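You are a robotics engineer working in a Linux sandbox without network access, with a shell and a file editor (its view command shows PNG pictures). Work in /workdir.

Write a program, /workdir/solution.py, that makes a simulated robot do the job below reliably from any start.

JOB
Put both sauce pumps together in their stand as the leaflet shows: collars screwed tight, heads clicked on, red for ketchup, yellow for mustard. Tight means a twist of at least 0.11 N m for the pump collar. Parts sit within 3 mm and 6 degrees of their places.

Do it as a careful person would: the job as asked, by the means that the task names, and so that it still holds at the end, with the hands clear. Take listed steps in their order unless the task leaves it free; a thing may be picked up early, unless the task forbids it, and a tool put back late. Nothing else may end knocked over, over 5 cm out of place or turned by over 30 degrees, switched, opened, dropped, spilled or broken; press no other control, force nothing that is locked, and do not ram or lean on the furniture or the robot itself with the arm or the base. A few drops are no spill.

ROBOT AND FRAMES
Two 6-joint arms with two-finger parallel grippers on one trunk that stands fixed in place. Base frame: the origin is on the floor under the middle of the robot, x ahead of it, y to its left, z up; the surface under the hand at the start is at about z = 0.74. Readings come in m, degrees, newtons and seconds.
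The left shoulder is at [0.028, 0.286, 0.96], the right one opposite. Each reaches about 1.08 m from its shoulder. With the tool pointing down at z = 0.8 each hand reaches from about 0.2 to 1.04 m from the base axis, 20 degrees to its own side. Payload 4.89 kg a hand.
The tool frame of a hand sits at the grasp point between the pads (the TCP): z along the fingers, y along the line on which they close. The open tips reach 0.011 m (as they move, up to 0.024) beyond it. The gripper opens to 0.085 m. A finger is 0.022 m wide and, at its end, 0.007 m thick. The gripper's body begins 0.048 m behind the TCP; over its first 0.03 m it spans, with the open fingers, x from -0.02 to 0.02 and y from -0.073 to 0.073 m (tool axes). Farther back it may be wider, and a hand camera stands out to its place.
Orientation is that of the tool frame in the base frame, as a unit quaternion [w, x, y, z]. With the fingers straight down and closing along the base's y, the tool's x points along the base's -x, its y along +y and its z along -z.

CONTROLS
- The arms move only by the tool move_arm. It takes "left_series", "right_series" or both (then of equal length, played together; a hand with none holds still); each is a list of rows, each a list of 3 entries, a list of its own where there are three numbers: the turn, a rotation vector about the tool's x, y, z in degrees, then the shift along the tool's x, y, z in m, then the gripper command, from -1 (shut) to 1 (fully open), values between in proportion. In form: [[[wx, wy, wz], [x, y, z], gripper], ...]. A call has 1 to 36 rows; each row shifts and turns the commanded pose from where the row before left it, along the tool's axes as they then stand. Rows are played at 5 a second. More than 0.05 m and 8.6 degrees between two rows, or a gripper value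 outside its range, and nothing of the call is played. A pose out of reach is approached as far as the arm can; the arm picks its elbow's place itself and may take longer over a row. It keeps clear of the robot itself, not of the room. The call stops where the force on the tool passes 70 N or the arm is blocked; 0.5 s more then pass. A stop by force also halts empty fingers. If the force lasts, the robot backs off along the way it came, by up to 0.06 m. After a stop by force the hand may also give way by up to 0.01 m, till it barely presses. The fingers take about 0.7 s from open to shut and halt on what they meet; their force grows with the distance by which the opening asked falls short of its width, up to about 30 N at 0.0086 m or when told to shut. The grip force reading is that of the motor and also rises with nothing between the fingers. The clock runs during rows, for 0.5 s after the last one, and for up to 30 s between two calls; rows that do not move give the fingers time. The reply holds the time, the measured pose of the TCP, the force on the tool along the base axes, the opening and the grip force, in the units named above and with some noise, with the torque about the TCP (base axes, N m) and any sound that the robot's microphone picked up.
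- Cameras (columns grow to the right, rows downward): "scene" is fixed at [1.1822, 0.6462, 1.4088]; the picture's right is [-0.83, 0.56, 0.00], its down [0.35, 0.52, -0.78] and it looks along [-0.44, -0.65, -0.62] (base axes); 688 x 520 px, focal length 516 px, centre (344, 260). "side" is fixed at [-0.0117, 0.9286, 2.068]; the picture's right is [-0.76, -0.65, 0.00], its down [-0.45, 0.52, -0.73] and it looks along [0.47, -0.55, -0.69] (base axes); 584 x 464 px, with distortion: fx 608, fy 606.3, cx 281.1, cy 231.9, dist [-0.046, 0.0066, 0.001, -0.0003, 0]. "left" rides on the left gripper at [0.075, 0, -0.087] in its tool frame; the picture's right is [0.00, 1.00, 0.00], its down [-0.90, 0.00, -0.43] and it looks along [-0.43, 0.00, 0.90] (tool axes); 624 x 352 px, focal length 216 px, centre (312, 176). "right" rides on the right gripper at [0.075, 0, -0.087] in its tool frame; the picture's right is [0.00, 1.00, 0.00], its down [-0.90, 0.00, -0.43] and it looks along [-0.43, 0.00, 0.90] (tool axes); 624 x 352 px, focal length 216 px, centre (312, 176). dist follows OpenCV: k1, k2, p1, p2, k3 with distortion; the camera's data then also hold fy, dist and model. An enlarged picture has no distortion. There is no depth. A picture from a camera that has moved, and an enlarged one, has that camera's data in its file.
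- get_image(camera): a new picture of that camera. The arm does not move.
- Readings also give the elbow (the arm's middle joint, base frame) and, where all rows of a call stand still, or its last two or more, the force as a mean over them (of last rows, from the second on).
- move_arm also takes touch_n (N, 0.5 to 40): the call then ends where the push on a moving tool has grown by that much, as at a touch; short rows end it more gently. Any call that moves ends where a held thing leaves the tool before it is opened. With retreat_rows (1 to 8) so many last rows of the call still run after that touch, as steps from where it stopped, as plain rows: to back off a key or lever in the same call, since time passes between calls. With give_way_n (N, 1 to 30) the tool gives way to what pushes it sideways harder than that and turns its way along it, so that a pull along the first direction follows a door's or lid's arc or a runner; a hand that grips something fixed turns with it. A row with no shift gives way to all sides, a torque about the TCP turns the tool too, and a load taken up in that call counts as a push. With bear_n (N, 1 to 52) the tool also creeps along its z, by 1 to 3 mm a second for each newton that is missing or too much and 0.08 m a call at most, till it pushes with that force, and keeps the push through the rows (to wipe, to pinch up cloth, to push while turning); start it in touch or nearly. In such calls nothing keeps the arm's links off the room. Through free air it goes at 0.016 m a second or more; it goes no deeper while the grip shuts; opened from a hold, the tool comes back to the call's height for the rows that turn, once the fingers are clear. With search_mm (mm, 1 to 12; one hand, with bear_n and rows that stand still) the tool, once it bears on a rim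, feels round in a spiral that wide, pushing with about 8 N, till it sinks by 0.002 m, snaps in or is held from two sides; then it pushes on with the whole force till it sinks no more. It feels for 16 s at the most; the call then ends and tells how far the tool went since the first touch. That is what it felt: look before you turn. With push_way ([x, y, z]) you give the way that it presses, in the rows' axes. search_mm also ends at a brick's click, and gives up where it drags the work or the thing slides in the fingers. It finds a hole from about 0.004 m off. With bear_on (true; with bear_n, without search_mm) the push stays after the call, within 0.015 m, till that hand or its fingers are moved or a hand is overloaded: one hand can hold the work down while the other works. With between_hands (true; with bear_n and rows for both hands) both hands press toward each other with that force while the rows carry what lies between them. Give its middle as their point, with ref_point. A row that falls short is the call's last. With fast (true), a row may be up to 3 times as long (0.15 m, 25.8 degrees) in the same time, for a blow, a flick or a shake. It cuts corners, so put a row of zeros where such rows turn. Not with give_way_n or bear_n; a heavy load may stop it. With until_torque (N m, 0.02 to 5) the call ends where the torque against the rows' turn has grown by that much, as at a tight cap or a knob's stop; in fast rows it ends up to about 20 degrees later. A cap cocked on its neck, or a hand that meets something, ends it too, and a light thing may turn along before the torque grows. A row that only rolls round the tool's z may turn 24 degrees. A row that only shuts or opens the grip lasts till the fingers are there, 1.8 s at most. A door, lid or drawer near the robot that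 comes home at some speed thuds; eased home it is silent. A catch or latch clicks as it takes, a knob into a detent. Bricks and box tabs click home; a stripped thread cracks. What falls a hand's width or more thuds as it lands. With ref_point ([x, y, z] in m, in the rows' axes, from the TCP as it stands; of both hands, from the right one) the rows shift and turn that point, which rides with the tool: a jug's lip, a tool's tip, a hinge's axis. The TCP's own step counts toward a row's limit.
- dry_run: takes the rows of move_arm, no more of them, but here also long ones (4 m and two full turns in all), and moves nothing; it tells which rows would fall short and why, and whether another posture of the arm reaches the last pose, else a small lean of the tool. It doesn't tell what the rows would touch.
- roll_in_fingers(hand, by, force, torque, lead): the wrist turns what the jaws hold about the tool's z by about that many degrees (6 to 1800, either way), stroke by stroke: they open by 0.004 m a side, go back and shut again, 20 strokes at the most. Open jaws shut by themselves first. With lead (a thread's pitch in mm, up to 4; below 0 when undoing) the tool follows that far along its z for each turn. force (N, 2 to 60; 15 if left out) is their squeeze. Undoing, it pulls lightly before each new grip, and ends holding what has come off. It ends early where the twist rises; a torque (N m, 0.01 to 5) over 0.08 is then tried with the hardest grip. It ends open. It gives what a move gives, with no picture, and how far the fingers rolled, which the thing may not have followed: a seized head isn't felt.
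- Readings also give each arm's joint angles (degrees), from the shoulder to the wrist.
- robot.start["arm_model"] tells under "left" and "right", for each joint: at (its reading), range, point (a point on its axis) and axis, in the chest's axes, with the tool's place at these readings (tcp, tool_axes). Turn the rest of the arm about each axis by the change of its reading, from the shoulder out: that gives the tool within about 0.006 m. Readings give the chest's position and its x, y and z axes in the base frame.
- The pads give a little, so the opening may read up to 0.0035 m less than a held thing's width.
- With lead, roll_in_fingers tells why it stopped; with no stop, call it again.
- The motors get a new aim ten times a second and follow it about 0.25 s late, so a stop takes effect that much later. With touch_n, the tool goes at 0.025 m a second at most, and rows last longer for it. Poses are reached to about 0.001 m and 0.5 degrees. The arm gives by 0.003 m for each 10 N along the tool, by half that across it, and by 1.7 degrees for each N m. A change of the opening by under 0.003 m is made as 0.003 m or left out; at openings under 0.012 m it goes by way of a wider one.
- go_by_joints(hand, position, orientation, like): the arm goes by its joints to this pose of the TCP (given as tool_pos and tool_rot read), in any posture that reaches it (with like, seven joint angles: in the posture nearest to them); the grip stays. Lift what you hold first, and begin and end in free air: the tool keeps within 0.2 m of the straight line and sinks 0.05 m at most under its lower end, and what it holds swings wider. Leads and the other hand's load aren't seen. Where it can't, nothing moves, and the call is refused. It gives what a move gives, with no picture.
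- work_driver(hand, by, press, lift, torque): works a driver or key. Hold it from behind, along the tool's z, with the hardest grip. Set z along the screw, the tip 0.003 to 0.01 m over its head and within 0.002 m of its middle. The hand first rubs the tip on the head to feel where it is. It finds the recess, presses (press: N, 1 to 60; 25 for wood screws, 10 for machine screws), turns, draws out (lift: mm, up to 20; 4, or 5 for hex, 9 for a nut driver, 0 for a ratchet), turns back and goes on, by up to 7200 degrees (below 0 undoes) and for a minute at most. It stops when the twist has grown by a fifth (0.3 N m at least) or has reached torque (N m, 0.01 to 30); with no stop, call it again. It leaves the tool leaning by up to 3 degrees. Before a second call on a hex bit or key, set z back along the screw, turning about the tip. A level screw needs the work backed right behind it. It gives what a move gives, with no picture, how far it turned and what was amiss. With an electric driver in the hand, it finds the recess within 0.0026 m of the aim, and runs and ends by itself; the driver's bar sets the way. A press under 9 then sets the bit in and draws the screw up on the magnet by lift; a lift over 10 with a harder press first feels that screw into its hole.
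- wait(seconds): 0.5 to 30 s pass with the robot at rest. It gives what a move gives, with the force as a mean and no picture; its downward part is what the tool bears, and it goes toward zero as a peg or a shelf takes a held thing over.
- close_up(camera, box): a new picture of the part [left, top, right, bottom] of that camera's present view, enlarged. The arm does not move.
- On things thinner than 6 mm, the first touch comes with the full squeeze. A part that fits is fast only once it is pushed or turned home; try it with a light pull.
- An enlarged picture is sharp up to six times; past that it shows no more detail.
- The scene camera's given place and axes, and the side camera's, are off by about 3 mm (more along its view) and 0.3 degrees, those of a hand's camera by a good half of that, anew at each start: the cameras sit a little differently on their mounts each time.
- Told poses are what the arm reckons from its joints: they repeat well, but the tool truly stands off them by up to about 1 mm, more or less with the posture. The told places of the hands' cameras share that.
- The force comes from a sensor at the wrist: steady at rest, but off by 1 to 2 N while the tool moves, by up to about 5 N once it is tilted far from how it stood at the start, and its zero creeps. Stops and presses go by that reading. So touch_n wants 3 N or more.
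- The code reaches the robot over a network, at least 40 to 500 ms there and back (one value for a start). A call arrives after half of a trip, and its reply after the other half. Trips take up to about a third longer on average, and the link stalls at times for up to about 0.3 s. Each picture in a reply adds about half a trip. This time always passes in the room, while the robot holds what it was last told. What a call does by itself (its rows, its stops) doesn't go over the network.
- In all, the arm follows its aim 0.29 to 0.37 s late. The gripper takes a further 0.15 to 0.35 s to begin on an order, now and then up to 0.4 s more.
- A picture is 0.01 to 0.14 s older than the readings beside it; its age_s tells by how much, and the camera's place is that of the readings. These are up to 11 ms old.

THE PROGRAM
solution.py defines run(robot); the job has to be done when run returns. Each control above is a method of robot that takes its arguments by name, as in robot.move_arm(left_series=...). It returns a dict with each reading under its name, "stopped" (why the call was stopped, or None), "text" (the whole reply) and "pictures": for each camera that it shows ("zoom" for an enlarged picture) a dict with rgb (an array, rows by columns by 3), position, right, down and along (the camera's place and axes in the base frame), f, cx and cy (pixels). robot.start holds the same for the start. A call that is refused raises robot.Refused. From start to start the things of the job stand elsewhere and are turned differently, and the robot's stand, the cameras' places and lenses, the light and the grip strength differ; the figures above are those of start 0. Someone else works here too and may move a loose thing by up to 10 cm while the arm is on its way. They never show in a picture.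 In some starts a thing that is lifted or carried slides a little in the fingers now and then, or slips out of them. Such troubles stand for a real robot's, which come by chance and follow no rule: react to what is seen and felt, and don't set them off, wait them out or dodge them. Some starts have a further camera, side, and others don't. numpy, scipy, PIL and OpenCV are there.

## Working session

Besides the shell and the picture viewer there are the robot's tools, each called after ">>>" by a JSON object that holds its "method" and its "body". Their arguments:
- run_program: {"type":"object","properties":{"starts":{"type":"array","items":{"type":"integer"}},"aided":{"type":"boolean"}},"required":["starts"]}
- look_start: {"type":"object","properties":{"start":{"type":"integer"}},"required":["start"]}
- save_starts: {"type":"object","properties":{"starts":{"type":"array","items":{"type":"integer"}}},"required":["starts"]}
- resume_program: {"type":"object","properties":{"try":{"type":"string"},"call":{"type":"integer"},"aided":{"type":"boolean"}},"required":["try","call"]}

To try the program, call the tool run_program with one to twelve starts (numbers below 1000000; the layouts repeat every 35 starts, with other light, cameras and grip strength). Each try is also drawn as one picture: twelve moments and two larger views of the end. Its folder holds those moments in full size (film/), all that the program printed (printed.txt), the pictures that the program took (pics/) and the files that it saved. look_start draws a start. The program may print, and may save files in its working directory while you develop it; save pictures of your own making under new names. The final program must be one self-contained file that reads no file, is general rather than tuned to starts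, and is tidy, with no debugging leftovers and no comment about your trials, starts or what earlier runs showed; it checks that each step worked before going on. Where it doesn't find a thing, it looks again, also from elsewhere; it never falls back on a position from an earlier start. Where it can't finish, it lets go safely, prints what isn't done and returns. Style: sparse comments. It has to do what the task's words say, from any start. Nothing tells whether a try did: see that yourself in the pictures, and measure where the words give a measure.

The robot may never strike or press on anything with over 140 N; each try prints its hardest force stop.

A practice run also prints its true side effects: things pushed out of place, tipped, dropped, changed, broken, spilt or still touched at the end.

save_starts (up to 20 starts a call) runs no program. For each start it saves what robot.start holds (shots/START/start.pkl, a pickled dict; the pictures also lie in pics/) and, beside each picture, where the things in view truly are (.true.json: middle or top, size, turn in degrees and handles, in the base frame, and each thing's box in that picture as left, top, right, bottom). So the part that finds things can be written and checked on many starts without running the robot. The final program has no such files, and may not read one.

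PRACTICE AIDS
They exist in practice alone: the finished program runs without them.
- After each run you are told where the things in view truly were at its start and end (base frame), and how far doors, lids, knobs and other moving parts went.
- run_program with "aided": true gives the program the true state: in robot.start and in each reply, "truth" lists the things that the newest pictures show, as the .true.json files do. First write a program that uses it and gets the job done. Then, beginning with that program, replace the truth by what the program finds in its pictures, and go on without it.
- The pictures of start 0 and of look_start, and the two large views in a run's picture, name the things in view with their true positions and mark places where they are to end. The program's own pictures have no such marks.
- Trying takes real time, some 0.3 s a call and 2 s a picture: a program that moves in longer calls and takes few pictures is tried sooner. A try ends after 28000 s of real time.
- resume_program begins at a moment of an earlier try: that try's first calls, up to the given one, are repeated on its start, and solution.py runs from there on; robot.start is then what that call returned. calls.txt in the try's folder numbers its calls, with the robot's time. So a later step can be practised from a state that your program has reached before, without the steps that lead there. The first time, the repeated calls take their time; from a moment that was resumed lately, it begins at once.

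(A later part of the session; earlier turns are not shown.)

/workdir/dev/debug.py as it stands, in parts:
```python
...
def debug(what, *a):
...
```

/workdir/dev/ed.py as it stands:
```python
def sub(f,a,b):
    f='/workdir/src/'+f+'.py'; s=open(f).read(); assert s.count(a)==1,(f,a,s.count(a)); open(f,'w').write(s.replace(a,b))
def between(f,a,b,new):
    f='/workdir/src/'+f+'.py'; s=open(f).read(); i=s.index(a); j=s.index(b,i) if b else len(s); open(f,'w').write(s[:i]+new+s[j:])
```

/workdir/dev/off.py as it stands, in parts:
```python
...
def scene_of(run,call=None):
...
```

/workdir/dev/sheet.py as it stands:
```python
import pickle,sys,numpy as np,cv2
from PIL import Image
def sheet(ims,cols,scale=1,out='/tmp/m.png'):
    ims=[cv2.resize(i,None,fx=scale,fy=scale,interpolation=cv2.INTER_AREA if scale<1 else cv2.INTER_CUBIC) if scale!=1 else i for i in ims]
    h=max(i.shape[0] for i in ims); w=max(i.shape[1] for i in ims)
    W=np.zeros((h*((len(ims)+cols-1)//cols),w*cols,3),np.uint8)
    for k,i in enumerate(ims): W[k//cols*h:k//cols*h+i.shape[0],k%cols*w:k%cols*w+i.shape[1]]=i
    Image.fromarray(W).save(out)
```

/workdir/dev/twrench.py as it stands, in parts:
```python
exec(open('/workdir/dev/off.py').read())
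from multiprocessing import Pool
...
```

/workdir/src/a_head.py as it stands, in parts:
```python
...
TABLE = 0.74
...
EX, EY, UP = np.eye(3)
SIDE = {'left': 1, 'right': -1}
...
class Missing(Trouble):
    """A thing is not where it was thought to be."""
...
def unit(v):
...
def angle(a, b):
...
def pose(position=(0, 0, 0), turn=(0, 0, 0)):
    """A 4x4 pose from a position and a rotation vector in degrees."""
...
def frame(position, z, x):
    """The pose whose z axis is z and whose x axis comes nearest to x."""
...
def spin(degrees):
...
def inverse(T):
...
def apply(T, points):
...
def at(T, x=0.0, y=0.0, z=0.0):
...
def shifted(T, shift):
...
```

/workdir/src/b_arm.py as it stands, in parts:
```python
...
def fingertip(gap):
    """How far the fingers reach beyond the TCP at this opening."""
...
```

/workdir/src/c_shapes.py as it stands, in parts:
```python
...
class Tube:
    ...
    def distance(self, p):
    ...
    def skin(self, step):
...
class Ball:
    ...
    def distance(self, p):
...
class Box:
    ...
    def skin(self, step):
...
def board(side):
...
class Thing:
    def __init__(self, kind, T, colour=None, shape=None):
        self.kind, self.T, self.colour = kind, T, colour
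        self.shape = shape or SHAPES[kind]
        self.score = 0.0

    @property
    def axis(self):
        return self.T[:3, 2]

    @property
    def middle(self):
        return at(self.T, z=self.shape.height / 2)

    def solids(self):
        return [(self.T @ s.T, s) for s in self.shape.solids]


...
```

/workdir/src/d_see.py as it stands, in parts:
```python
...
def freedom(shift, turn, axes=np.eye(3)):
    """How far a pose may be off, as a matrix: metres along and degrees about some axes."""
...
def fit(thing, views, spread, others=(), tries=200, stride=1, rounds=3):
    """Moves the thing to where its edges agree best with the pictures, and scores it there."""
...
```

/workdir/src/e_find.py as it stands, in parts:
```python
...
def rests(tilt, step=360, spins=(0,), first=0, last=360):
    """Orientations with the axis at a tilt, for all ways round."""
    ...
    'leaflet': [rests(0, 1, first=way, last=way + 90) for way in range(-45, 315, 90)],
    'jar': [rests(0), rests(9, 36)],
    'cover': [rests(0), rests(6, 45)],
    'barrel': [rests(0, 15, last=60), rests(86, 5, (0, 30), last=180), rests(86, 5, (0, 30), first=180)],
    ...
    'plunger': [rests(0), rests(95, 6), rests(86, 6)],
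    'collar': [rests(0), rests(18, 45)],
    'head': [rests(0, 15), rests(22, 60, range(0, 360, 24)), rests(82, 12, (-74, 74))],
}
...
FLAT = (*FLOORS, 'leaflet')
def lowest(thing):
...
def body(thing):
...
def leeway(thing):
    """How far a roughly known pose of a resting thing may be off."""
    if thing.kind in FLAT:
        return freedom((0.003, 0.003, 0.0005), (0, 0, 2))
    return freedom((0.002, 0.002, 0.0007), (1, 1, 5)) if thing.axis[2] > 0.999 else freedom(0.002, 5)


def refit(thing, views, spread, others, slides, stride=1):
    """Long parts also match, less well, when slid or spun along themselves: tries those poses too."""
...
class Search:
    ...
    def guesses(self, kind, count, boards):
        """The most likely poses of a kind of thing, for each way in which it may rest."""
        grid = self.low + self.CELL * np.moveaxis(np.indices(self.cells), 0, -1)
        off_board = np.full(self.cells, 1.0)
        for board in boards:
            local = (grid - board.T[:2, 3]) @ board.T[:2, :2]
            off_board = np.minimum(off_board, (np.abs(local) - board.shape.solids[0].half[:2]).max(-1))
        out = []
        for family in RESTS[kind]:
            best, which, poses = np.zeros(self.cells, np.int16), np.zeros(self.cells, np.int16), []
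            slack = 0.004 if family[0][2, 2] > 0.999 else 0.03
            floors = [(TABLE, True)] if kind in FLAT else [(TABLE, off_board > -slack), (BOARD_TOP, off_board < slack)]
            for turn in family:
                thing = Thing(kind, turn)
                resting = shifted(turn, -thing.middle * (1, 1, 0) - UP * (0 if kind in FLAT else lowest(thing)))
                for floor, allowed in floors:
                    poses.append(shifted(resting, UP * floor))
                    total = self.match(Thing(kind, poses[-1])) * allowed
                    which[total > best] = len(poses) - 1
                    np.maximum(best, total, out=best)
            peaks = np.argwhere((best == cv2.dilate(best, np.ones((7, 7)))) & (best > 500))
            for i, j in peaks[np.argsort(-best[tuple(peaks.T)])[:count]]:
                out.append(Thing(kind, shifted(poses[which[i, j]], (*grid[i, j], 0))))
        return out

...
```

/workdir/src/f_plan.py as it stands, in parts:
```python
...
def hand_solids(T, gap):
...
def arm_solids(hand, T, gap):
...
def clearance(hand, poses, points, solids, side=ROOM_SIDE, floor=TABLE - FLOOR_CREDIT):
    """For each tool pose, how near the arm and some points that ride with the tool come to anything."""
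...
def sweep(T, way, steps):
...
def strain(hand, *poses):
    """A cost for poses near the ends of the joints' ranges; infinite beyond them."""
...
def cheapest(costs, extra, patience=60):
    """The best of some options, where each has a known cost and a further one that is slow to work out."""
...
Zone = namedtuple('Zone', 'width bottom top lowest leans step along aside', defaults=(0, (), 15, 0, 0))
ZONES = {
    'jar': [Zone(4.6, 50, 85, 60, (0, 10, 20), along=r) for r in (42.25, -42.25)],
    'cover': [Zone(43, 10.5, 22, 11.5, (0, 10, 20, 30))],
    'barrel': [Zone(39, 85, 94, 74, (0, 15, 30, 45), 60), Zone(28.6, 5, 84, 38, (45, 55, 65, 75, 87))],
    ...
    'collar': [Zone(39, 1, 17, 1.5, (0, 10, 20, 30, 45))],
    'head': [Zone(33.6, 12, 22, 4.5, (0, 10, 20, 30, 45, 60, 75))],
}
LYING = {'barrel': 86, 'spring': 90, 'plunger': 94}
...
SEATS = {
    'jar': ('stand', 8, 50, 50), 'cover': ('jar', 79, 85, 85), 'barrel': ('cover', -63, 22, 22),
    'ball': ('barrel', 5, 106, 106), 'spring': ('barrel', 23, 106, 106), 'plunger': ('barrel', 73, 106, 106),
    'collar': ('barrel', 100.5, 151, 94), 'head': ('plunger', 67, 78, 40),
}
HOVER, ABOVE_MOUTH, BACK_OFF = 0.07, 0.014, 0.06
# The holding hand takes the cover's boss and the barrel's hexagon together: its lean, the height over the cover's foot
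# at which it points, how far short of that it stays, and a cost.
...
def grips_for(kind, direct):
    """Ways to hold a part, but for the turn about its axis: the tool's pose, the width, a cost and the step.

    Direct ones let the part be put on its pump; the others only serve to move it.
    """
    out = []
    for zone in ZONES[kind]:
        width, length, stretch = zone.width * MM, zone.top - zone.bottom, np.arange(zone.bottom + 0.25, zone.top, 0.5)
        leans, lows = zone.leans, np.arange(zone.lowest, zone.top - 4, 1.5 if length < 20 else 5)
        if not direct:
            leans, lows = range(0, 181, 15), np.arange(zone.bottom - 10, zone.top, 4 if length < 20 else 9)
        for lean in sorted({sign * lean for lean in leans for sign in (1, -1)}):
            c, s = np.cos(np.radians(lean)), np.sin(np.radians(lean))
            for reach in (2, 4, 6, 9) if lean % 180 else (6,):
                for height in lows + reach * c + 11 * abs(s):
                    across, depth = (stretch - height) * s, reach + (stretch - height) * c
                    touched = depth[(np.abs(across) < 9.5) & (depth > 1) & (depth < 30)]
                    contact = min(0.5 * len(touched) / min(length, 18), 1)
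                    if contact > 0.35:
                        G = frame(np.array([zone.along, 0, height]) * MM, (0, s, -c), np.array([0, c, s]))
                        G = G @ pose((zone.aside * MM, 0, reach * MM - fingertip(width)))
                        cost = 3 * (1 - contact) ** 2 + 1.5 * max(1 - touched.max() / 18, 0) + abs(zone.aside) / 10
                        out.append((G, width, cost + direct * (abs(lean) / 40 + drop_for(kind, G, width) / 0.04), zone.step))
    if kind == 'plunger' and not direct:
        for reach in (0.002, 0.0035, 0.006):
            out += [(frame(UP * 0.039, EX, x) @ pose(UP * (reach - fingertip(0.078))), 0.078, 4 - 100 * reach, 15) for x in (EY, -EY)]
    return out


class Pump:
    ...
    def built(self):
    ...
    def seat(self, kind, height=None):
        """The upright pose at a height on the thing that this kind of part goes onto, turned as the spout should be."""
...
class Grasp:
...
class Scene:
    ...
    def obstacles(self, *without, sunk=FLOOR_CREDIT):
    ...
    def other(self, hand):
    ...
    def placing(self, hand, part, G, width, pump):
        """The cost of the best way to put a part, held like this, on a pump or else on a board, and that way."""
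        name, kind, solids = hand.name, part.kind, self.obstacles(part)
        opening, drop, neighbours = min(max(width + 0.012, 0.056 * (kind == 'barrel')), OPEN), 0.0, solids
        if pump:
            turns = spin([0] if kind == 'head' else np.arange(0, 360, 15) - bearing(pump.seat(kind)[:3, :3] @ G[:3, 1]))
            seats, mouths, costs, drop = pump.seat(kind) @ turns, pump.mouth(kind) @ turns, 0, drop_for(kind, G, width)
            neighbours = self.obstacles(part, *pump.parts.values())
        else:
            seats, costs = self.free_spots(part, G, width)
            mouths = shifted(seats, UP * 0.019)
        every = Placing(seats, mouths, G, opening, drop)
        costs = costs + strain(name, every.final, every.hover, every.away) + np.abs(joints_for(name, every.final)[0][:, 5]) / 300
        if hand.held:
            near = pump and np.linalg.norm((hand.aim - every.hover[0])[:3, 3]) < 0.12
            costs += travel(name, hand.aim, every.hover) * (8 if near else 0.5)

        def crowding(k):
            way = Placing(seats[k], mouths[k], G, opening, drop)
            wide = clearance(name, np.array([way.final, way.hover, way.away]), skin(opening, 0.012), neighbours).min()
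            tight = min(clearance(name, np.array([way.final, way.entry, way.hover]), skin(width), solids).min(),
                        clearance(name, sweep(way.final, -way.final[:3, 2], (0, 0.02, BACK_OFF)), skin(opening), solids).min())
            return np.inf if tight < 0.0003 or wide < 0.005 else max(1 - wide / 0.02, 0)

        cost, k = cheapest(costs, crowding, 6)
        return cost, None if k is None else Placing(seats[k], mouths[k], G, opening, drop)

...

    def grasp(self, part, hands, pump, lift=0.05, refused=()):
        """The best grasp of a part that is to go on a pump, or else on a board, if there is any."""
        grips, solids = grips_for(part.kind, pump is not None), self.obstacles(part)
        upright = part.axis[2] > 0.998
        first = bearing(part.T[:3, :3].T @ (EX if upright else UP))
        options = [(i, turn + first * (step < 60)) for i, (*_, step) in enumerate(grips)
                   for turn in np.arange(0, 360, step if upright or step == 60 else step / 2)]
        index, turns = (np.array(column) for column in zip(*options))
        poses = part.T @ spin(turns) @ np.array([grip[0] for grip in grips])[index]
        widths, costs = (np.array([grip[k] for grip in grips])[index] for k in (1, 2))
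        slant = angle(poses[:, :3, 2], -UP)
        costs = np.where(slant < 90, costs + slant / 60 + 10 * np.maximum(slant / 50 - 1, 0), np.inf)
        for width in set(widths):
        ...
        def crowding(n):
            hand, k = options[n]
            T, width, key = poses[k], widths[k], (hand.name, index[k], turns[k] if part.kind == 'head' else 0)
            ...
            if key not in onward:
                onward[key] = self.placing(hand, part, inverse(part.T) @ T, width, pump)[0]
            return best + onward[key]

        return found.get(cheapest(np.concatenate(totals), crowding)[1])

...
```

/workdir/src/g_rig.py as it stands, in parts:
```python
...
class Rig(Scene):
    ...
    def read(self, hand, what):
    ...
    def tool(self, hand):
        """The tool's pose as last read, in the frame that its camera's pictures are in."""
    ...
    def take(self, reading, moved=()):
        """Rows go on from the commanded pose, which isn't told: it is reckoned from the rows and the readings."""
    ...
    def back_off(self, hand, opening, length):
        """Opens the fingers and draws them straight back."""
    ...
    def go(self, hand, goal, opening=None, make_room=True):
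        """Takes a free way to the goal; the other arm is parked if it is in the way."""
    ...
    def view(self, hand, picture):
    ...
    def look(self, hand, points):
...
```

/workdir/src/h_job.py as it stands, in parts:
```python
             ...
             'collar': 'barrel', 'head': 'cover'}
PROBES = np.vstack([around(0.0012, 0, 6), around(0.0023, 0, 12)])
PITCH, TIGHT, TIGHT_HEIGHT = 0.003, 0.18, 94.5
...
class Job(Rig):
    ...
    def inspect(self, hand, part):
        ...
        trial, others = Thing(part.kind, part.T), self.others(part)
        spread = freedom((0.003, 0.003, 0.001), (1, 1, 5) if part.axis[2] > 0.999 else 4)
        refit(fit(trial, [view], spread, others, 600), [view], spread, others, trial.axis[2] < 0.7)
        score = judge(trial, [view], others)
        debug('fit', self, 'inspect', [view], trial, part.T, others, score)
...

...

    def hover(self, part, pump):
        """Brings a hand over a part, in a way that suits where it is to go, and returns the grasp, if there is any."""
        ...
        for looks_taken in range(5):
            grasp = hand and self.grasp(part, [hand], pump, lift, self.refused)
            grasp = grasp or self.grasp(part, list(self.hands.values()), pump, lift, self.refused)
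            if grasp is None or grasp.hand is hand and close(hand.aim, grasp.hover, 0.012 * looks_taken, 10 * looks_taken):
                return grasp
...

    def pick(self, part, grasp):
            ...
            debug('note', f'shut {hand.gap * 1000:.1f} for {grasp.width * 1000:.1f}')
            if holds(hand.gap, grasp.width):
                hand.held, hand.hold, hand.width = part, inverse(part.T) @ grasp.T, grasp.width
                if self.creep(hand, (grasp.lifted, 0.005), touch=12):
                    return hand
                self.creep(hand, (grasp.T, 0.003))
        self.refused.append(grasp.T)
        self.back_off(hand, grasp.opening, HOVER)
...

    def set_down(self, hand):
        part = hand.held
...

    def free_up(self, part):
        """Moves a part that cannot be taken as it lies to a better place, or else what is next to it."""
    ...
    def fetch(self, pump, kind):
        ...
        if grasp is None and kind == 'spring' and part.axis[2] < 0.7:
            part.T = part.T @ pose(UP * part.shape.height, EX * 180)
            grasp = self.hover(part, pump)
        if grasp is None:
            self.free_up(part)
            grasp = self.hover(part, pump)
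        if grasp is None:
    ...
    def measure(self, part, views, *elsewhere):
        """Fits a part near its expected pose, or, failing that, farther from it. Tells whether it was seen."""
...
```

View /tmp/m.png

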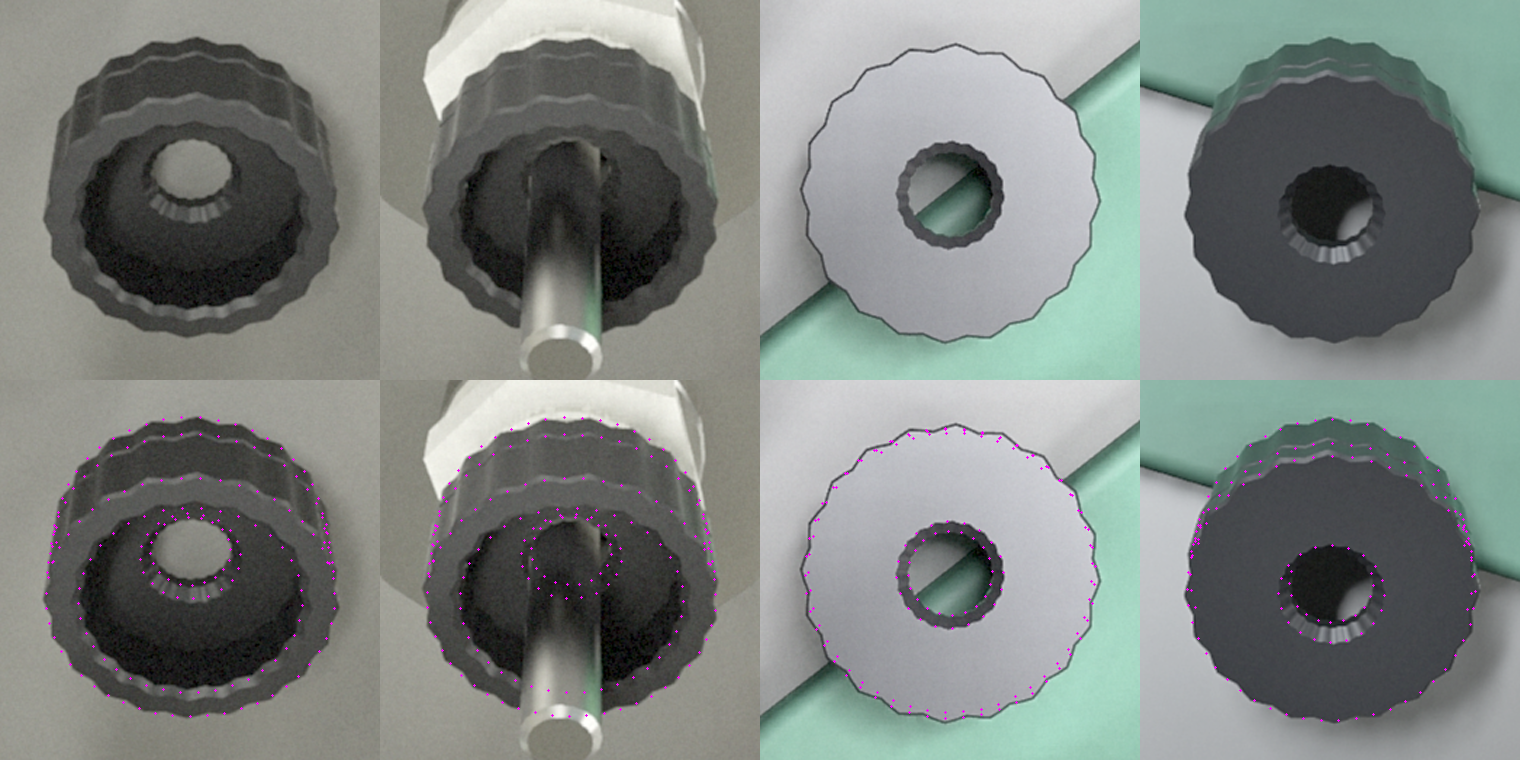

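```bash
cd /workdir; export OMP_NUM_THREADS=1 OPENBLAS_NUM_THREADS=1
cat > /tmp/e2.py <<'EOF'
exec(open('/workdir/dev/ed.py').read())
sub('c_shapes','''    def solids(self):
        return [(self.T @ s.T, s) for s in self.shape.solids]
''','''    @property
    def level(self):
        return abs(self.axis[2]) > 0.999

    def solids(self):
        return [(self.T @ s.T, s) for s in self.shape.solids]

    def flipped(self):
        return Thing(self.kind, self.T @ pose(UP * self.shape.height, EX * 180))
''')
sub('e_find',"""    'jar': [rests(0), rests(9, 36)],
    'cover': [rests(0), rests(6, 45)],""","""    'jar': [rests(0), rests(9, 36), rests(90, 8)],
    'cover': [rests(0), rests(6, 45), rests(180)],""")
sub('e_find',"""    'collar': [rests(0), rests(18, 45)],
    'head': [rests(0, 15), rests(22, 60, range(0, 360, 24)), rests(82, 12, (-74, 74))],""","""    'collar': [rests(0), rests(18, 45), rests(90, 12)],
    'head': [rests(0, 15), rests(22, 60, range(0, 360, 24)), rests(82, 12, (-74, 74)), rests(180, 15)],""")
sub('e_find',"if thing.axis[2] > 0.999 else freedom(0.002, 5)","if thing.level else freedom(0.002, 5)")
sub('e_find',"slack = 0.004 if family[0][2, 2] > 0.999 else 0.03","slack = 0.004 if Thing(kind, family[0]).level else 0.03")
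sub('h_job',"""(1, 1, 5) if part.axis[2] > 0.999 else 4)
        refit(fit(trial, [view], spread, others, 600), [view], spread, others, trial.axis[2] < 0.7)
""","""(1, 1, 5) if part.level else 4)
        refit(fit(trial, [view], spread, others, 600), [view], spread, others, trial.axis[2] < 0.7)
        if part.kind in TWO_FACED:
            # The hollow side has fainter edges, so it gets a handicap.
            both = trial, fit(trial.flipped(), [view], spread, others, 600)
            trial = max(both, key=lambda thing: thing.score * (1 - 0.08 * thing.axis @ unit(view.eye - part.middle)))
""")
sub('h_job',"PROBES = ","TWO_FACED = ('cover', 'collar', 'head')\nPROBES = ")
sub('h_job',"part.T = part.T @ pose(UP * part.shape.height, EX * 180)","part.T = part.flipped().T")
# zones
sub('f_plan',"'jar': [Zone(4.6, 50, 85, 60, (0, 10, 20), along=r) for r in (42.25, -42.25)],","'jar': [Zone(4.6, 50, 85, 60, (0, 10, 20, 35, 50), along=r) for r in (42.25, -42.25)],")
sub('f_plan',"'cover': [Zone(43, 10.5, 22, 11.5, (0, 10, 20, 30))],","'cover': [Zone(43, 10.5, 22, 11.5, (0, 10, 20, 30)), *(Zone(36, 6, 10, along=r) for r in (28, -28))],")
sub('f_plan',"'head': [Zone(33.6, 12, 22, 4.5, (0, 10, 20, 30, 45, 60, 75))],","'head': [Zone(33.6, 12, 22, 4.5, (0, 10, 20, 30, 45, 60, 75)), Zone(30, 0, 9.5)],")
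sub('f_plan','''    def grasp(self, part, hands, pump, lift=0.05, refused=()):
        """The best grasp of a part that is to go on a pump, or else on a board, if there is any."""
        grips, solids = grips_for(part.kind, pump is not None), self.obstacles(part)
        upright = part.axis[2] > 0.998
''','''    def passing(self, giver, part, G, width, pump):
        """The cost of the best way to hand over a part, held like this, for a pump: the giver's pose and the taker's grasp."""
        taker, solids, found = self.other(giver), self.obstacles(part), {}
        grips = [(spin(turn) @ H, wide, cost) for H, wide, cost, step in sorted(grips_for(part.kind, True), key=lambda grip: grip[2])[:40]
                 for turn in range(0, 360, step)]
        near = [solid for back in (0, 0.02, 0.04) for solid in hand_solids(G @ pose(-UP * back), width + PASS_OPENING)] + hand_solids(G, width)
        mine = strain(giver.name, MEETINGS @ G, MEETINGS @ G @ pose(-UP * BACK_OFF)) + angle(MEETINGS[:, :3, :3] @ G[:3, 2], -UP) / 90
        meetings, mine = MEETINGS[mine < np.inf], mine[mine < np.inf]

        def effort(k):
            H, wide, _ = grips[k]
            opening = wide + PASS_OPENING
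            way_in = apply(sweep(H, -H[:3, 2], (0, 0.01, 0.025, 0.045)), skin(opening))
            room = distance(np.vstack([*way_in, apply(H, skin(wide))]), near).min()
            if room < 0.003 or distance(way_in, Thing(part.kind, np.eye(4)).solids()).min() < 0.002:
                return np.inf
            takes, onward = meetings @ H, self.placing(taker, part, H, wide, pump)[0]

            def crowding(n):
                T, mate = takes[n], meetings[n] @ G
                arm = arm_solids(giver.name, mate, width)[12:]
                free = min(clearance(giver.name, sweep(mate, -mate[:3, 2], (0, BACK_OFF)), skin(width, 0.012), solids).min(),
                           clearance(taker.name, sweep(T, -T[:3, 2], (0, HOVER)), skin(opening, 0.012), solids + arm).min())
                return 0 if free > 0.02 else np.inf

            cost, n = cheapest(onward + mine + strain(taker.name, takes, takes @ pose(-UP * HOVER)) + angle(takes[:, :3, 2], -UP) / 90, crowding, 0)
            found[k] = n is not None and (meetings[n] @ G, Grasp(taker, takes[n], wide, opening, 0))
            return cost + 2 * max(1 - room / 0.008, 0)

        cost, k = cheapest(np.array([grip[2] for grip in grips]), effort, 4)
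        return cost, found.get(k)

    def grasp(self, part, hands, pump, lift=0.05, refused=(), relay=False):
        """The best grasp, if any, of a part that is to go on a pump, at once or by way of the other hand, or else on a board."""
        grips, solids = grips_for(part.kind, pump is not None and not relay), self.obstacles(part)
        upright, plan = abs(part.axis[2]) > 0.998, self.passing if relay else self.placing
''')
sub('f_plan',"onward[key] = self.placing(hand, part, inverse(part.T) @ T, width, pump)[0]","onward[key] = plan(hand, part, inverse(part.T) @ T, width, pump)[0]")
sub('f_plan',"""HOVER, ABOVE_MOUTH, BACK_OFF = 0.07, 0.014, 0.06
""","""HOVER, ABOVE_MOUTH, BACK_OFF, PASS_OPENING = 0.07, 0.014, 0.06, 0.014
MEETINGS = frame(np.random.default_rng(2).uniform((0.58, -0.12, 0.98), (0.8, 0.12, 1.12), (6000, 3)), *np.random.default_rng(3).normal(size=(2, 6000, 3)))
""")
EOF
python3 /tmp/e2.py
cat > /tmp/p1.py <<'EOF'
exec(open('/workdir/dev/off.py').read())
from multiprocessing import Pool
def one(a):
    kind,turn,xy,yaw=a
    sc=scene_of('024_start30',345); p=sc.pumps[0]
    order=list(SEATS)
    for q in sc.pumps:
        for k in order[order.index(kind):]:
            if k in q.parts: sc.things.remove(q.parts.pop(k))
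    if kind=='head':
        for q in sc.pumps: q.parts['collar']=Thing('collar',q.seat('collar',94.5)); sc.things.append(q.parts['collar'])
    t=Thing(kind,spin(yaw)@turn); t.T=shifted(t.T,np.r_[xy,TABLE]-t.middle*(1,1,0)-UP*lowest(t))
    sc.things=[o for o in sc.things if o.kind in FLAT or any(o in q.built() for q in sc.pumps)]+[t]
    for n,h in sc.hands.items(): h.aim=frame((0.55,0.3*SIDE[n],1.06),-UP,-EX); h.held=None
    t0=time.time(); g=sc.grasp(t,list(sc.hands.values()),p); t1=time.time()
    if g: return f'{kind} {turn[2,2]:.1f} {xy} direct slant {angle(g.T[:3,2],-UP):.0f} {t1-t0:.1f}s'
    g=sc.grasp(t,list(sc.hands.values()),p,relay=True); t2=time.time()
    if not g: return f'{kind} {turn[2,2]:.1f} {xy} NONE {t1-t0:.1f}s {t2-t1:.1f}s'
    G=inverse(t.T)@g.T; c,(mate,tk)=sc.passing(g.hand,t,G,g.width,p); H=G@inverse(mate)@tk.T
    return f'{kind} {turn[2,2]:.1f} {xy} {g.hand.name} w {g.width*1000:.0f} lean {angle(G[:3,2],-UP):.0f} tipz {at(G,z=fingertip(g.width))[2]*1000:.1f} cost {c:.1f} | taker lean {angle(H[:3,2],-UP):.0f} tipz {at(H,z=fingertip(tk.width))[2]*1000:.1f} cross {angle(G[:3,1],H[:3,1]):.0f} slants {angle(mate[:3,2],-UP):.0f} {angle(tk.T[:3,2],-UP):.0f} {t1-t0:.1f}s {t2-t1:.1f}s'
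sc=scene_of('024_start30',345); print([(t.kind,t.middle[:2].round(2)) for t in sc.things if t.kind in FLAT])
L=[(k,T,xy,yaw) for k,T in (('collar',rests(180)[0]),('collar',rests(90)[0]),('head',rests(180)[0]),('head',rests(82,360,(74,))[0]),('cover',rests(180)[0]),('jar',rests(90)[0])) for xy,yaw in (((0.95,0.22),20),((0.55,-0.05),140),((0.55,0.1),250))]
with Pool(2) as P:
    for r in P.imap(one,L): print(r,flush=True)
EOF
time timeout 550 python3 /tmp/p1.py
```

```text
[('left board', array([ 0.75, -0.23])), ('right board', array([0.76, 0.33])), ('stand', array([0.87, 0.06])), ('leaflet', array([0.57, 0.04]))]
collar -1.0 (0.95, 0.22) left w 39 lean 135 tipz 6.8 cost 2.2 | taker lean 10 tipz 3.4 cross 95 slants 16 118 0.0s 7.4s
collar -1.0 (0.55, -0.05) NONE 0.0s 0.1s
collar -1.0 (0.55, 0.1) NONE 0.0s 0.1s
collar 0.0 (0.95, 0.22) left w 39 lean 105 tipz 13.6 cost 3.0 | taker lean 10 tipz 3.4 cross 82 slants 59 44 0.1s 15.3s
collar 0.0 (0.55, -0.05) NONE 0.0s 0.3s
collar 0.0 (0.55, 0.1) NONE 0.1s 0.2s
head -1.0 (0.95, 0.22) left w 30 lean 165 tipz 8.8 cost 2.8 | taker lean 10 tipz 6.4 cross 95 slants 111 50 0.1s 94.6s
head -1.0 (0.55, -0.05) NONE 0.0s 0.2s
head -1.0 (0.55, 0.1) NONE 0.0s 0.2s
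head 0.1 (0.95, 0.22) left w 34 lean 90 tipz 17.0 cost 2.6 | taker lean 10 tipz 6.4 cross 89 slants 66 23 0.2s 30.2s
head 0.1 (0.55, -0.05) NONE 0.1s 0.3s
head 0.1 (0.55, 0.1) NONE 0.1s 0.3s
cover -1.0 (0.95, 0.22) NONE 0.0s 1.0s
cover -1.0 (0.55, -0.05) NONE 0.0s 0.2s
cover -1.0 (0.55, 0.1) NONE 0.0s 0.2s
jar 0.0 (0.95, 0.22) NONE 0.2s 1.6s
jar 0.0 (0.55, -0.05) NONE 0.1s 0.7s
jar 0.0 (0.55, 0.1) NONE 0.2s 1.2s
real	1m44.467s
user	2m37.113s
sys	0m0.681s
```

```bash
cd /workdir; export OMP_NUM_THREADS=1 OPENBLAS_NUM_THREADS=1
cat > /tmp/e3.py <<'EOF'
exec(open('/workdir/dev/ed.py').read())
sub('f_plan',"np.arange(zone.bottom - 10, zone.top, 4 if length < 20 else 9)","np.arange(zone.bottom - 10, zone.top + 10, 4 if length < 20 else 9)")
sub('f_plan',"return found.get(cheapest(np.concatenate(totals), crowding)[1])","return found.get(cheapest(np.concatenate(totals), crowding, 10 if relay else 60)[1])")
EOF
python3 /tmp/e3.py; sed -i 's/((0.55,-0.05),140),((0.55,0.1),250)/((0.56,-0.45),140),((0.98,-0.2),250),((0.55,0.5),200)/' /tmp/p1.py; time timeout 550 python3 /tmp/p1.py
```

```text
[('left board', array([ 0.75, -0.23])), ('right board', array([0.76, 0.33])), ('stand', array([0.87, 0.06])), ('leaflet', array([0.57, 0.04]))]
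collar -1.0 (0.95, 0.22) left w 39 lean 165 tipz 9.8 cost 2.5 | taker lean 10 tipz 3.4 cross 95 slants 69 92 0.0s 1.5s
collar -1.0 (0.56, -0.45) right w 39 lean 180 tipz 15.0 cost 2.8 | taker lean 10 tipz 3.4 cross 100 slants 55 115 0.0s 1.1s
collar -1.0 (0.98, -0.2) right w 39 lean 165 tipz 9.8 cost 2.6 | taker lean 10 tipz 3.4 cross 95 slants 43 120 0.0s 1.2s
collar -1.0 (0.55, 0.5) left w 39 lean 180 tipz 15.0 cost 2.6 | taker lean 10 tipz 3.4 cross 95 slants 60 110 0.0s 1.2s
collar 0.0 (0.95, 0.22) left w 39 lean 105 tipz 13.6 cost 3.0 | taker lean 10 tipz 3.4 cross 82 slants 59 44 0.1s 4.1s
collar 0.0 (0.56, -0.45) direct slant 45 0.1s
collar 0.0 (0.98, -0.2) direct slant 45 0.1s
collar 0.0 (0.55, 0.5) direct slant 49 0.1s
head -1.0 (0.95, 0.22) left w 30 lean 165 tipz 8.8 cost 3.3 | taker lean 20 tipz 8.3 cross 80 slants 86 71 0.0s 85.6s
head -1.0 (0.56, -0.45) right w 30 lean 180 tipz 14.0 cost 3.7 | taker lean 20 tipz 8.3 cross 95 slants 58 102 0.0s 35.2s
head -1.0 (0.98, -0.2) right w 30 lean 165 tipz 12.8 cost 3.0 | taker lean 10 tipz 6.4 cross 95 slants 43 120 0.0s 6.6s
head -1.0 (0.55, 0.5) left w 30 lean 180 tipz 14.0 cost 3.1 | taker lean 10 tipz 6.4 cross 95 slants 60 111 0.0s 48.4s
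head 0.1 (0.95, 0.22) left w 30 lean 90 tipz 1.0 cost 2.7 | taker lean 10 tipz 6.4 cross 89 slants 66 23 0.2s 25.6s
head 0.1 (0.56, -0.45) right w 30 lean 75 tipz 0.6 cost 4.3 | taker lean 10 tipz 10.9 cross 91 slants 53 22 3.6s 21.7s
head 0.1 (0.98, -0.2) right w 30 lean 75 tipz 0.6 cost 4.3 | taker lean 10 tipz 10.9 cross 91 slants 53 22 2.6s 14.9s
head 0.1 (0.55, 0.5) direct slant 16 0.3s
cover -1.0 (0.95, 0.22) left w 36 lean 180 tipz 16.0 cost 3.3 | taker lean 10 tipz 13.4 cross 10 slants 73 97 0.0s 1.6s
cover -1.0 (0.56, -0.45) right w 36 lean 180 tipz 16.0 cost 3.2 | taker lean 10 tipz 13.4 cross 160 slants 53 117 0.0s 2.3s
cover -1.0 (0.98, -0.2) NONE 0.0s 0.9s
cover -1.0 (0.55, 0.5) left w 36 lean 180 tipz 16.0 cost 3.2 | taker lean 10 tipz 13.4 cross 100 slants 46 124 0.0s 2.3s
jar 0.0 (0.95, 0.22) NONE 0.2s 1.6s
jar 0.0 (0.56, -0.45) direct slant 41 0.2s
jar 0.0 (0.98, -0.2) direct slant 40 0.3s
jar 0.0 (0.55, 0.5) left w 5 lean 60 tipz 85.5 cost 1.8 | taker lean 0 tipz 65.0 cross 15 slants 49 11 1.0s 1.9s
real	2m29.203s
user	4m52.450s
sys	0m0.636s
```

```bash
cd /workdir; export OMP_NUM_THREADS=1 OPENBLAS_NUM_THREADS=1
cat > /tmp/e4.py <<'EOF'
exec(open('/workdir/dev/ed.py').read())
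between('f_plan','    def passing(','    def grasp(','''    def passing(self, giver, part, G, width, pump):
        """The cost of the best way to hand over a part, held like this, for a pump: the giver's pose and the taker's grasp."""
        taker, solids, found = self.other(giver), self.obstacles(part), {}
        grips = sorted(grips_for(part.kind, True), key=lambda grip: grip[2])[:40]
        holds = np.vstack([spin(np.arange(0, 360, 15)) @ grip[0] for grip in grips])
        wide, opening = grips[0][1], grips[0][1] + PASS_OPENING
        near = hand_solids(G, width) + [solid for back in (0, 0.02, 0.04) for solid in hand_solids(G @ pose(-UP * back), width + PASS_OPENING)]
        near += [(shifted(T, 0), solid) for T, solid in Thing(part.kind, np.eye(4)).solids()]
        costs = np.where(distance(apply(holds, skin(opening, 0.02)), near, 0.004).min(1) > 0.003, np.repeat([grip[2] for grip in grips], 24), np.inf)
        mine = strain(giver.name, MEETINGS @ G, MEETINGS @ G @ pose(-UP * BACK_OFF)) + angle(MEETINGS[:, :3, :3] @ G[:3, 2], -UP) / 90
        meetings, mine = MEETINGS[mine < np.inf], mine[mine < np.inf]

        def crowding(give, take):
            arm = arm_solids(giver.name, give, width)[12:]
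            free = min(clearance(giver.name, sweep(give, -give[:3, 2], (0, BACK_OFF)), skin(width, 0.012), solids).min(),
                       clearance(taker.name, sweep(take, -take[:3, 2], (0, HOVER)), skin(opening, 0.012), solids + arm).min())
            return 0 if free > 0.02 else np.inf

        def effort(k):
            H, takes = holds[k], meetings @ holds[k]
            room = min(distance(apply(sweep(H, -H[:3, 2], (0, 0.01, 0.025, 0.045)), skin(opening)), near).min(),
                       distance(apply(H, skin(wide)), near[:-len(part.shape.solids)]).min())
            if room < 0.003:
                return np.inf
            both = mine + strain(taker.name, takes, takes @ pose(-UP * HOVER)) + angle(takes[:, :3, 2], -UP) / 90
            cost, n = cheapest(both + self.placing(taker, part, H, wide, pump)[0], lambda n: crowding(meetings[n] @ G, takes[n]), 0)
            found[k] = n is not None and (meetings[n] @ G, Grasp(taker, takes[n], wide, opening, 0))
            return cost + 2 * max(1 - room / 0.007, 0)

        cost, k = cheapest(costs, effort, 4)
        return cost, found.get(k)

''')
sub('f_plan',"        near += [(shifted(T, 0), solid) for T, solid in Thing(part.kind, np.eye(4)).solids()]\n","        own = Thing(part.kind, np.eye(4)).solids()\n")
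sub('f_plan',"skin(opening, 0.02)), near, 0.004)","skin(opening, 0.02)), near + own, 0.004)")
sub('f_plan',"""skin(opening)), near).min(),
                       distance(apply(H, skin(wide)), near[:-len(part.shape.solids)]).min())""","""skin(opening)), near + own).min(),
                       distance(apply(H, skin(wide)), near).min())""")
sub('h_job','''    def hover(self, part, pump):''','''    def hover(self, part, pump, relay=False):''')
sub('h_job','''            grasp = hand and self.grasp(part, [hand], pump, lift, self.refused)
            grasp = grasp or self.grasp(part, list(self.hands.values()), pump, lift, self.refused)
''','''            grasp = hand and self.grasp(part, [hand], pump, lift, self.refused, relay)
            grasp = grasp or self.grasp(part, list(self.hands.values()), pump, lift, self.refused, relay)
''')
sub('h_job','''            if pump:
                way = self.placing(hand, part, inverse(part.T)''','''            if pump and not relay:
                way = self.placing(hand, part, inverse(part.T)''')
sub('h_job','''            if holds(hand.gap, grasp.width):
                hand.held, hand.hold, hand.width = part, inverse(part.T) @ grasp.T, grasp.width
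''','''            if holds(hand.gap, grasp.width):
                hand.held, hand.hold, hand.width = part, inverse(part.T) @ grasp.T, grasp.width
                if self.other(hand).held is part:
                    self.back_off(self.other(hand), self.other(hand).width + PASS_OPENING, BACK_OFF)
                    return hand
''')
sub('h_job','''    def set_down(self, hand):''','''    def hand_over(self, giver, pump):
        """Turns an overturned part the right way up by passing it to the other hand."""
        part, way = giver.held, self.passing(giver, giver.held, giver.hold, giver.width, pump)[1]
        if way:
            meeting, grasp = way
            debug('note', f'hand over at {at(meeting) * 1000}')
            self.go(giver, meeting)
            planned = part.T
            self.go(grasp.hand, grasp.hover, grasp.opening, make_room=False)
            if self.measure(part, [self.look(hand, body(part)) for hand in self.hands.values()]):
                giver.hold = inverse(part.T) @ self.tool(giver)
                return self.pick(part, Grasp(grasp.hand, part.T @ inverse(planned) @ grasp.T, grasp.width, grasp.opening, 0))
        self.set_down(giver)
        raise Missing(f'the {part.kind} could not be handed over')

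    def set_down(self, hand):''')
sub('h_job','''        if grasp is None:
            self.free_up(part)
''','''        if grasp is None and kind not in LYING and part.axis[2] < 0.7:
            grasp = self.hover(part, pump, relay=True)
            if grasp:
                return self.hand_over(self.pick(part, grasp), pump)
        if grasp is None:
            self.free_up(part)
''')
EOF
python3 /tmp/e4.py; time timeout 550 python3 /tmp/p1.py; cat dev/debug.py; grep -n "" runs/024_start30/calls.txt | sed -n '345,362p' | cut -c1-120; ls runs/024_start30/state runs/024_start1/state
```

```text
[('left board', array([ 0.75, -0.23])), ('right board', array([0.76, 0.33])), ('stand', array([0.87, 0.06])), ('leaflet', array([0.57, 0.04]))]
collar -1.0 (0.95, 0.22) left w 39 lean 165 tipz 9.8 cost 3.2 | taker lean 10 tipz 3.4 cross 110 slants 110 49 0.0s 1.3s
collar -1.0 (0.56, -0.45) right w 39 lean 180 tipz 15.0 cost 2.6 | taker lean 10 tipz 3.4 cross 80 slants 56 114 0.0s 1.2s
collar -1.0 (0.98, -0.2) right w 39 lean 165 tipz 9.8 cost 2.5 | taker lean 10 tipz 3.4 cross 100 slants 113 48 0.0s 1.0s
collar -1.0 (0.55, 0.5) left w 39 lean 180 tipz 15.0 cost 2.6 | taker lean 10 tipz 3.4 cross 95 slants 50 120 0.0s 1.0s
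collar 0.0 (0.95, 0.22) left w 39 lean 105 tipz 13.6 cost 2.9 | taker lean 10 tipz 3.4 cross 82 slants 56 47 0.1s 2.2s
collar 0.0 (0.56, -0.45) direct slant 45 0.1s
collar 0.0 (0.98, -0.2) direct slant 45 0.1s
collar 0.0 (0.55, 0.5) direct slant 49 0.2s
head -1.0 (0.95, 0.22) left w 30 lean 165 tipz 8.8 cost 3.3 | taker lean 20 tipz 8.3 cross 100 slants 102 56 0.0s 16.7s
head -1.0 (0.56, -0.45) right w 30 lean 180 tipz 14.0 cost 3.8 | taker lean 20 tipz 8.3 cross 95 slants 58 102 0.0s 4.1s
head -1.0 (0.98, -0.2) right w 30 lean 165 tipz 12.8 cost 2.8 | taker lean 10 tipz 6.4 cross 95 slants 43 120 0.0s 2.5s
head -1.0 (0.55, 0.5) left w 30 lean 180 tipz 14.0 cost 3.1 | taker lean 10 tipz 6.4 cross 95 slants 60 111 0.0s 5.9s
head 0.1 (0.95, 0.22) left w 30 lean 90 tipz 1.0 cost 2.5 | taker lean 10 tipz 6.4 cross 89 slants 66 23 0.2s 2.1s
head 0.1 (0.56, -0.45) right w 30 lean 75 tipz 0.6 cost 4.2 | taker lean 10 tipz 10.9 cross 91 slants 53 22 3.6s 1.6s
head 0.1 (0.98, -0.2) right w 30 lean 75 tipz 0.6 cost 4.2 | taker lean 10 tipz 10.9 cross 91 slants 53 22 2.6s 1.4s
head 0.1 (0.55, 0.5) direct slant 16 0.3s
cover -1.0 (0.95, 0.22) left w 36 lean 180 tipz 16.0 cost 4.0 | taker lean 10 tipz 13.4 cross 20 slants 40 130 0.0s 1.8s
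cover -1.0 (0.56, -0.45) right w 36 lean 180 tipz 16.0 cost 4.0 | taker lean 10 tipz 13.4 cross 115 slants 65 105 0.0s 3.0s
cover -1.0 (0.98, -0.2) NONE 0.0s 1.0s
cover -1.0 (0.55, 0.5) left w 36 lean 180 tipz 16.0 cost 4.0 | taker lean 10 tipz 13.4 cross 160 slants 40 130 0.0s 3.0s
jar 0.0 (0.95, 0.22) NONE 0.2s 1.8s
jar 0.0 (0.56, -0.45) direct slant 41 0.2s
jar 0.0 (0.98, -0.2) direct slant 40 0.3s
jar 0.0 (0.55, 0.5) left w 5 lean 60 tipz 85.5 cost 1.6 | taker lean 0 tipz 65.0 cross 15 slants 49 11 1.3s 2.0s


import os, pickle, time, traceback
np.set_printoptions(precision=1, suppress=True, linewidth=200, sign=' ')
_D = {'n': 0, 'truth': [], 'log': open('log.txt', 'w'), 'pics': 0, 't0': time.process_time()}
_N = {'sauce jar': 'jar', 'steel jar cover': 'cover', 'pump barrel': 'barrel', 'valve ball': 'ball', 'pump spring': 'spring', 'pump plunger': 'plunger',
      'pump collar': 'collar', 'red pump head': 'head', 'yellow pump head': 'head', 'sauce pump stand': 'stand'}


def _log(*a):
    print(*a, file=_D['log'], flush=True)


def _err(thing):
    c = thing.middle if thing.kind != 'head' else at(thing.T, 0.0155, 0, 0.011)
    tr = [t for t in _D['truth'] if _N.get(t['name']) == thing.kind]
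    if not tr:
        return ''
    t = min(tr, key=lambda t: np.linalg.norm(c - t['centre']))
    return f" TRUE err {(c - t['centre']) * 1000} tilt {t['tilt']}"


def _overlay(view, things, others):
    im = np.ascontiguousarray(view.rgb.astype(np.uint8))
    for t in things:
        for u, v in contour(t, view, others)[1]:
            cv2.circle(im, (int(round(u)), int(round(v))), 1, (255, 0, 255), -1)
    return im


def _save(name, im):
    os.makedirs('ov', exist_ok=True)
    _D['n'] += 1
    cv2.imwrite(f"ov/{_D['n']:03d}_{name}.jpg", im[..., ::-1], [cv2.IMWRITE_JPEG_QUALITY, 88])
    return _D['n']


def debug(what, *a):
    if what == 'start':
        robot = a[0]
        class Spy:
            Refused = robot.Refused
            start = robot.start
            def __getattr__(self, name):
                def call(**k):
                    r = getattr(robot, name)(**k)
                    _D['calls'] = _D.get('calls', 0) + 1
                    if r.get('truth'):
                        _D['truth'] = r['truth'] + [t for t in _D['truth'] if name == 'close_up' and _D.get('last') == 'close_up' and not any(
                            o['name'] == t['name'] and np.linalg.norm(np.subtract(o['centre'], t['centre'])) < 0.004 for o in r['truth'])]
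                    _D['last'] = name
                    return r
                return call
        return Spy()
    if what == 'note':
        _log(' ', a[0])
        if a[0].startswith('==='):
            _log(f"   call {_D.get('calls')} cpu {time.process_time() - _D['t0']:.0f}")
            if len(a) > 1:
                job = a[1]
                os.makedirs('state', exist_ok=True)
                pickle.dump({'things': [(t.kind, t.T, t.colour, t.score) for t in job.things],
                             'pumps': [{k: job.things.index(p) for k, p in q.parts.items()} for q in job.pumps],
                             'hands': {n: {k: v for k, v in vars(h).items() if k != 'held'} for n, h in job.hands.items()}}, open(f"state/{_D.get('calls')}.pkl", 'wb'))
    elif what == 'play':
        job, paths, options, r = a
        job.reading = r
        extra = [l for l in r['text'].split('\n') if l and not l.startswith(('left_', 'right_', 'chest', 'time_s', 'left joints', 'right joints', 'stopped'))]
        if r['stopped'] or extra or any(not close(job.tool(h), P[-1], 0.0025, 1.5) and len(P) <= 36 for h, P in paths.items()):
            h = next(iter(paths))
            _log(f"    [{_D.get('calls')} t{r['time_s']}] {h.name} at {job.tool(h)[:3, 3] * 1000} F {job.read(h, 'force')} gap {job.read(h, 'finger_gap') * 1000:.1f} {options} {(r['stopped'] or '')[:70]} {extra}")
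    elif what == 'view':
        a[2].call = _D.get('calls')
        a[2].name = a[1].name
    elif what == 'fit':
        job, tag, views, thing, before, others, *score = a
        n = _save(f'{tag}_{thing.kind}', np.hstack([_overlay(v, [thing], others) for v in views]))
        os.makedirs('fits', exist_ok=True)
        pickle.dump({'tag': tag, 'kind': thing.kind, 'T': thing.T, 'before': before, 'things': [(t.kind, t.T, t.colour) for t in job.things], 'truth': _D['truth'],
                     'views': [(v.call, v.name, v.eye, job.hands[v.name].gap, job.hands[v.name].mount_error) for v in views]}, open(f'fits/{n:03d}.pkl', 'wb'))
        old = Thing(thing.kind, before)
        _log(f"    #{n} {tag} {thing.kind} s{thing.score:.2f} seen {thing.seen:.2f}" + (f' judged {score[0]:.2f}' if score else '') +
             f" moved {(thing.middle - old.middle) * 1000} {angle(thing.axis, old.axis):.1f}d tilt {angle(thing.axis, UP):.1f}" + _err(thing))
    elif what == 'survey':
        job, views = a
        ims = [cv2.resize(_overlay(v, job.things, job.others()), None, fx=0.6, fy=0.6, interpolation=cv2.INTER_AREA) for v in views]
        n = _save('survey', np.vstack([np.hstack(ims[i:i + 4]) for i in range(0, 16, 4)]))
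        _log(f'  #{n} survey ' + '; '.join(f'{t.kind[:6]} {t.score:.2f}' + (f' t{angle(t.axis, UP):.0f}' if t.axis[2] < 0.998 else '') for t in job.things))
    elif what == 'grasp':
        job, part, g = a
        G = inverse(part.T) @ g.T
        _log(f"    grasp {g.hand.name} {part.kind} at {part.middle * 1000} tilt {angle(part.axis, UP):.0f} lean {angle(g.T[:3, 2], -UP):.0f}/{angle(G[:3, 2], -UP):.0f} low {finger_low(G, g.width) * 1000:.1f} open {g.opening * 1000:.0f}")
    elif what == 'trouble':
        _log(f"  TROUBLE [{_D.get('calls')} t{a[0].reading['time_s']}] {type(a[1]).__name__}: {a[1]}")
345:345 675.7 s close_up
346:346 683.0 s move_arm
347:347 688.3 s move_arm
348:348 688.4 s close_up
349:349 690.4 s move_arm
350:350 694.7 s move_arm
351:351 696.7 s move_arm
352:352 699.7 s move_arm
353:353 704.2 s move_arm
354:354 710.2 s move_arm
355:355 714.0 s move_arm
356:356 714.1 s close_up
357:357 714.2 s close_up
358:358 716.2 s move_arm
359:359 716.3 s close_up
360:360 716.4 s close_up
361:361 719.3 s move_arm
362:362 719.4 s close_up
runs/024_start1/state:
111.pkl
127.pkl
145.pkl
163.pkl
181.pkl
198.pkl
214.pkl
230.pkl
274.pkl
3.pkl
348.pkl
375.pkl
47.pkl
63.pkl
79.pkl
95.pkl

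runs/024_start30/state:
111.pkl
127.pkl
144.pkl
164.pkl
181.pkl
231.pkl
247.pkl
268.pkl
3.pkl
345.pkl
47.pkl
63.pkl
79.pkl
95.pkl
real	0m38.573s
user	1m11.532s
sys	0m1.430s
```

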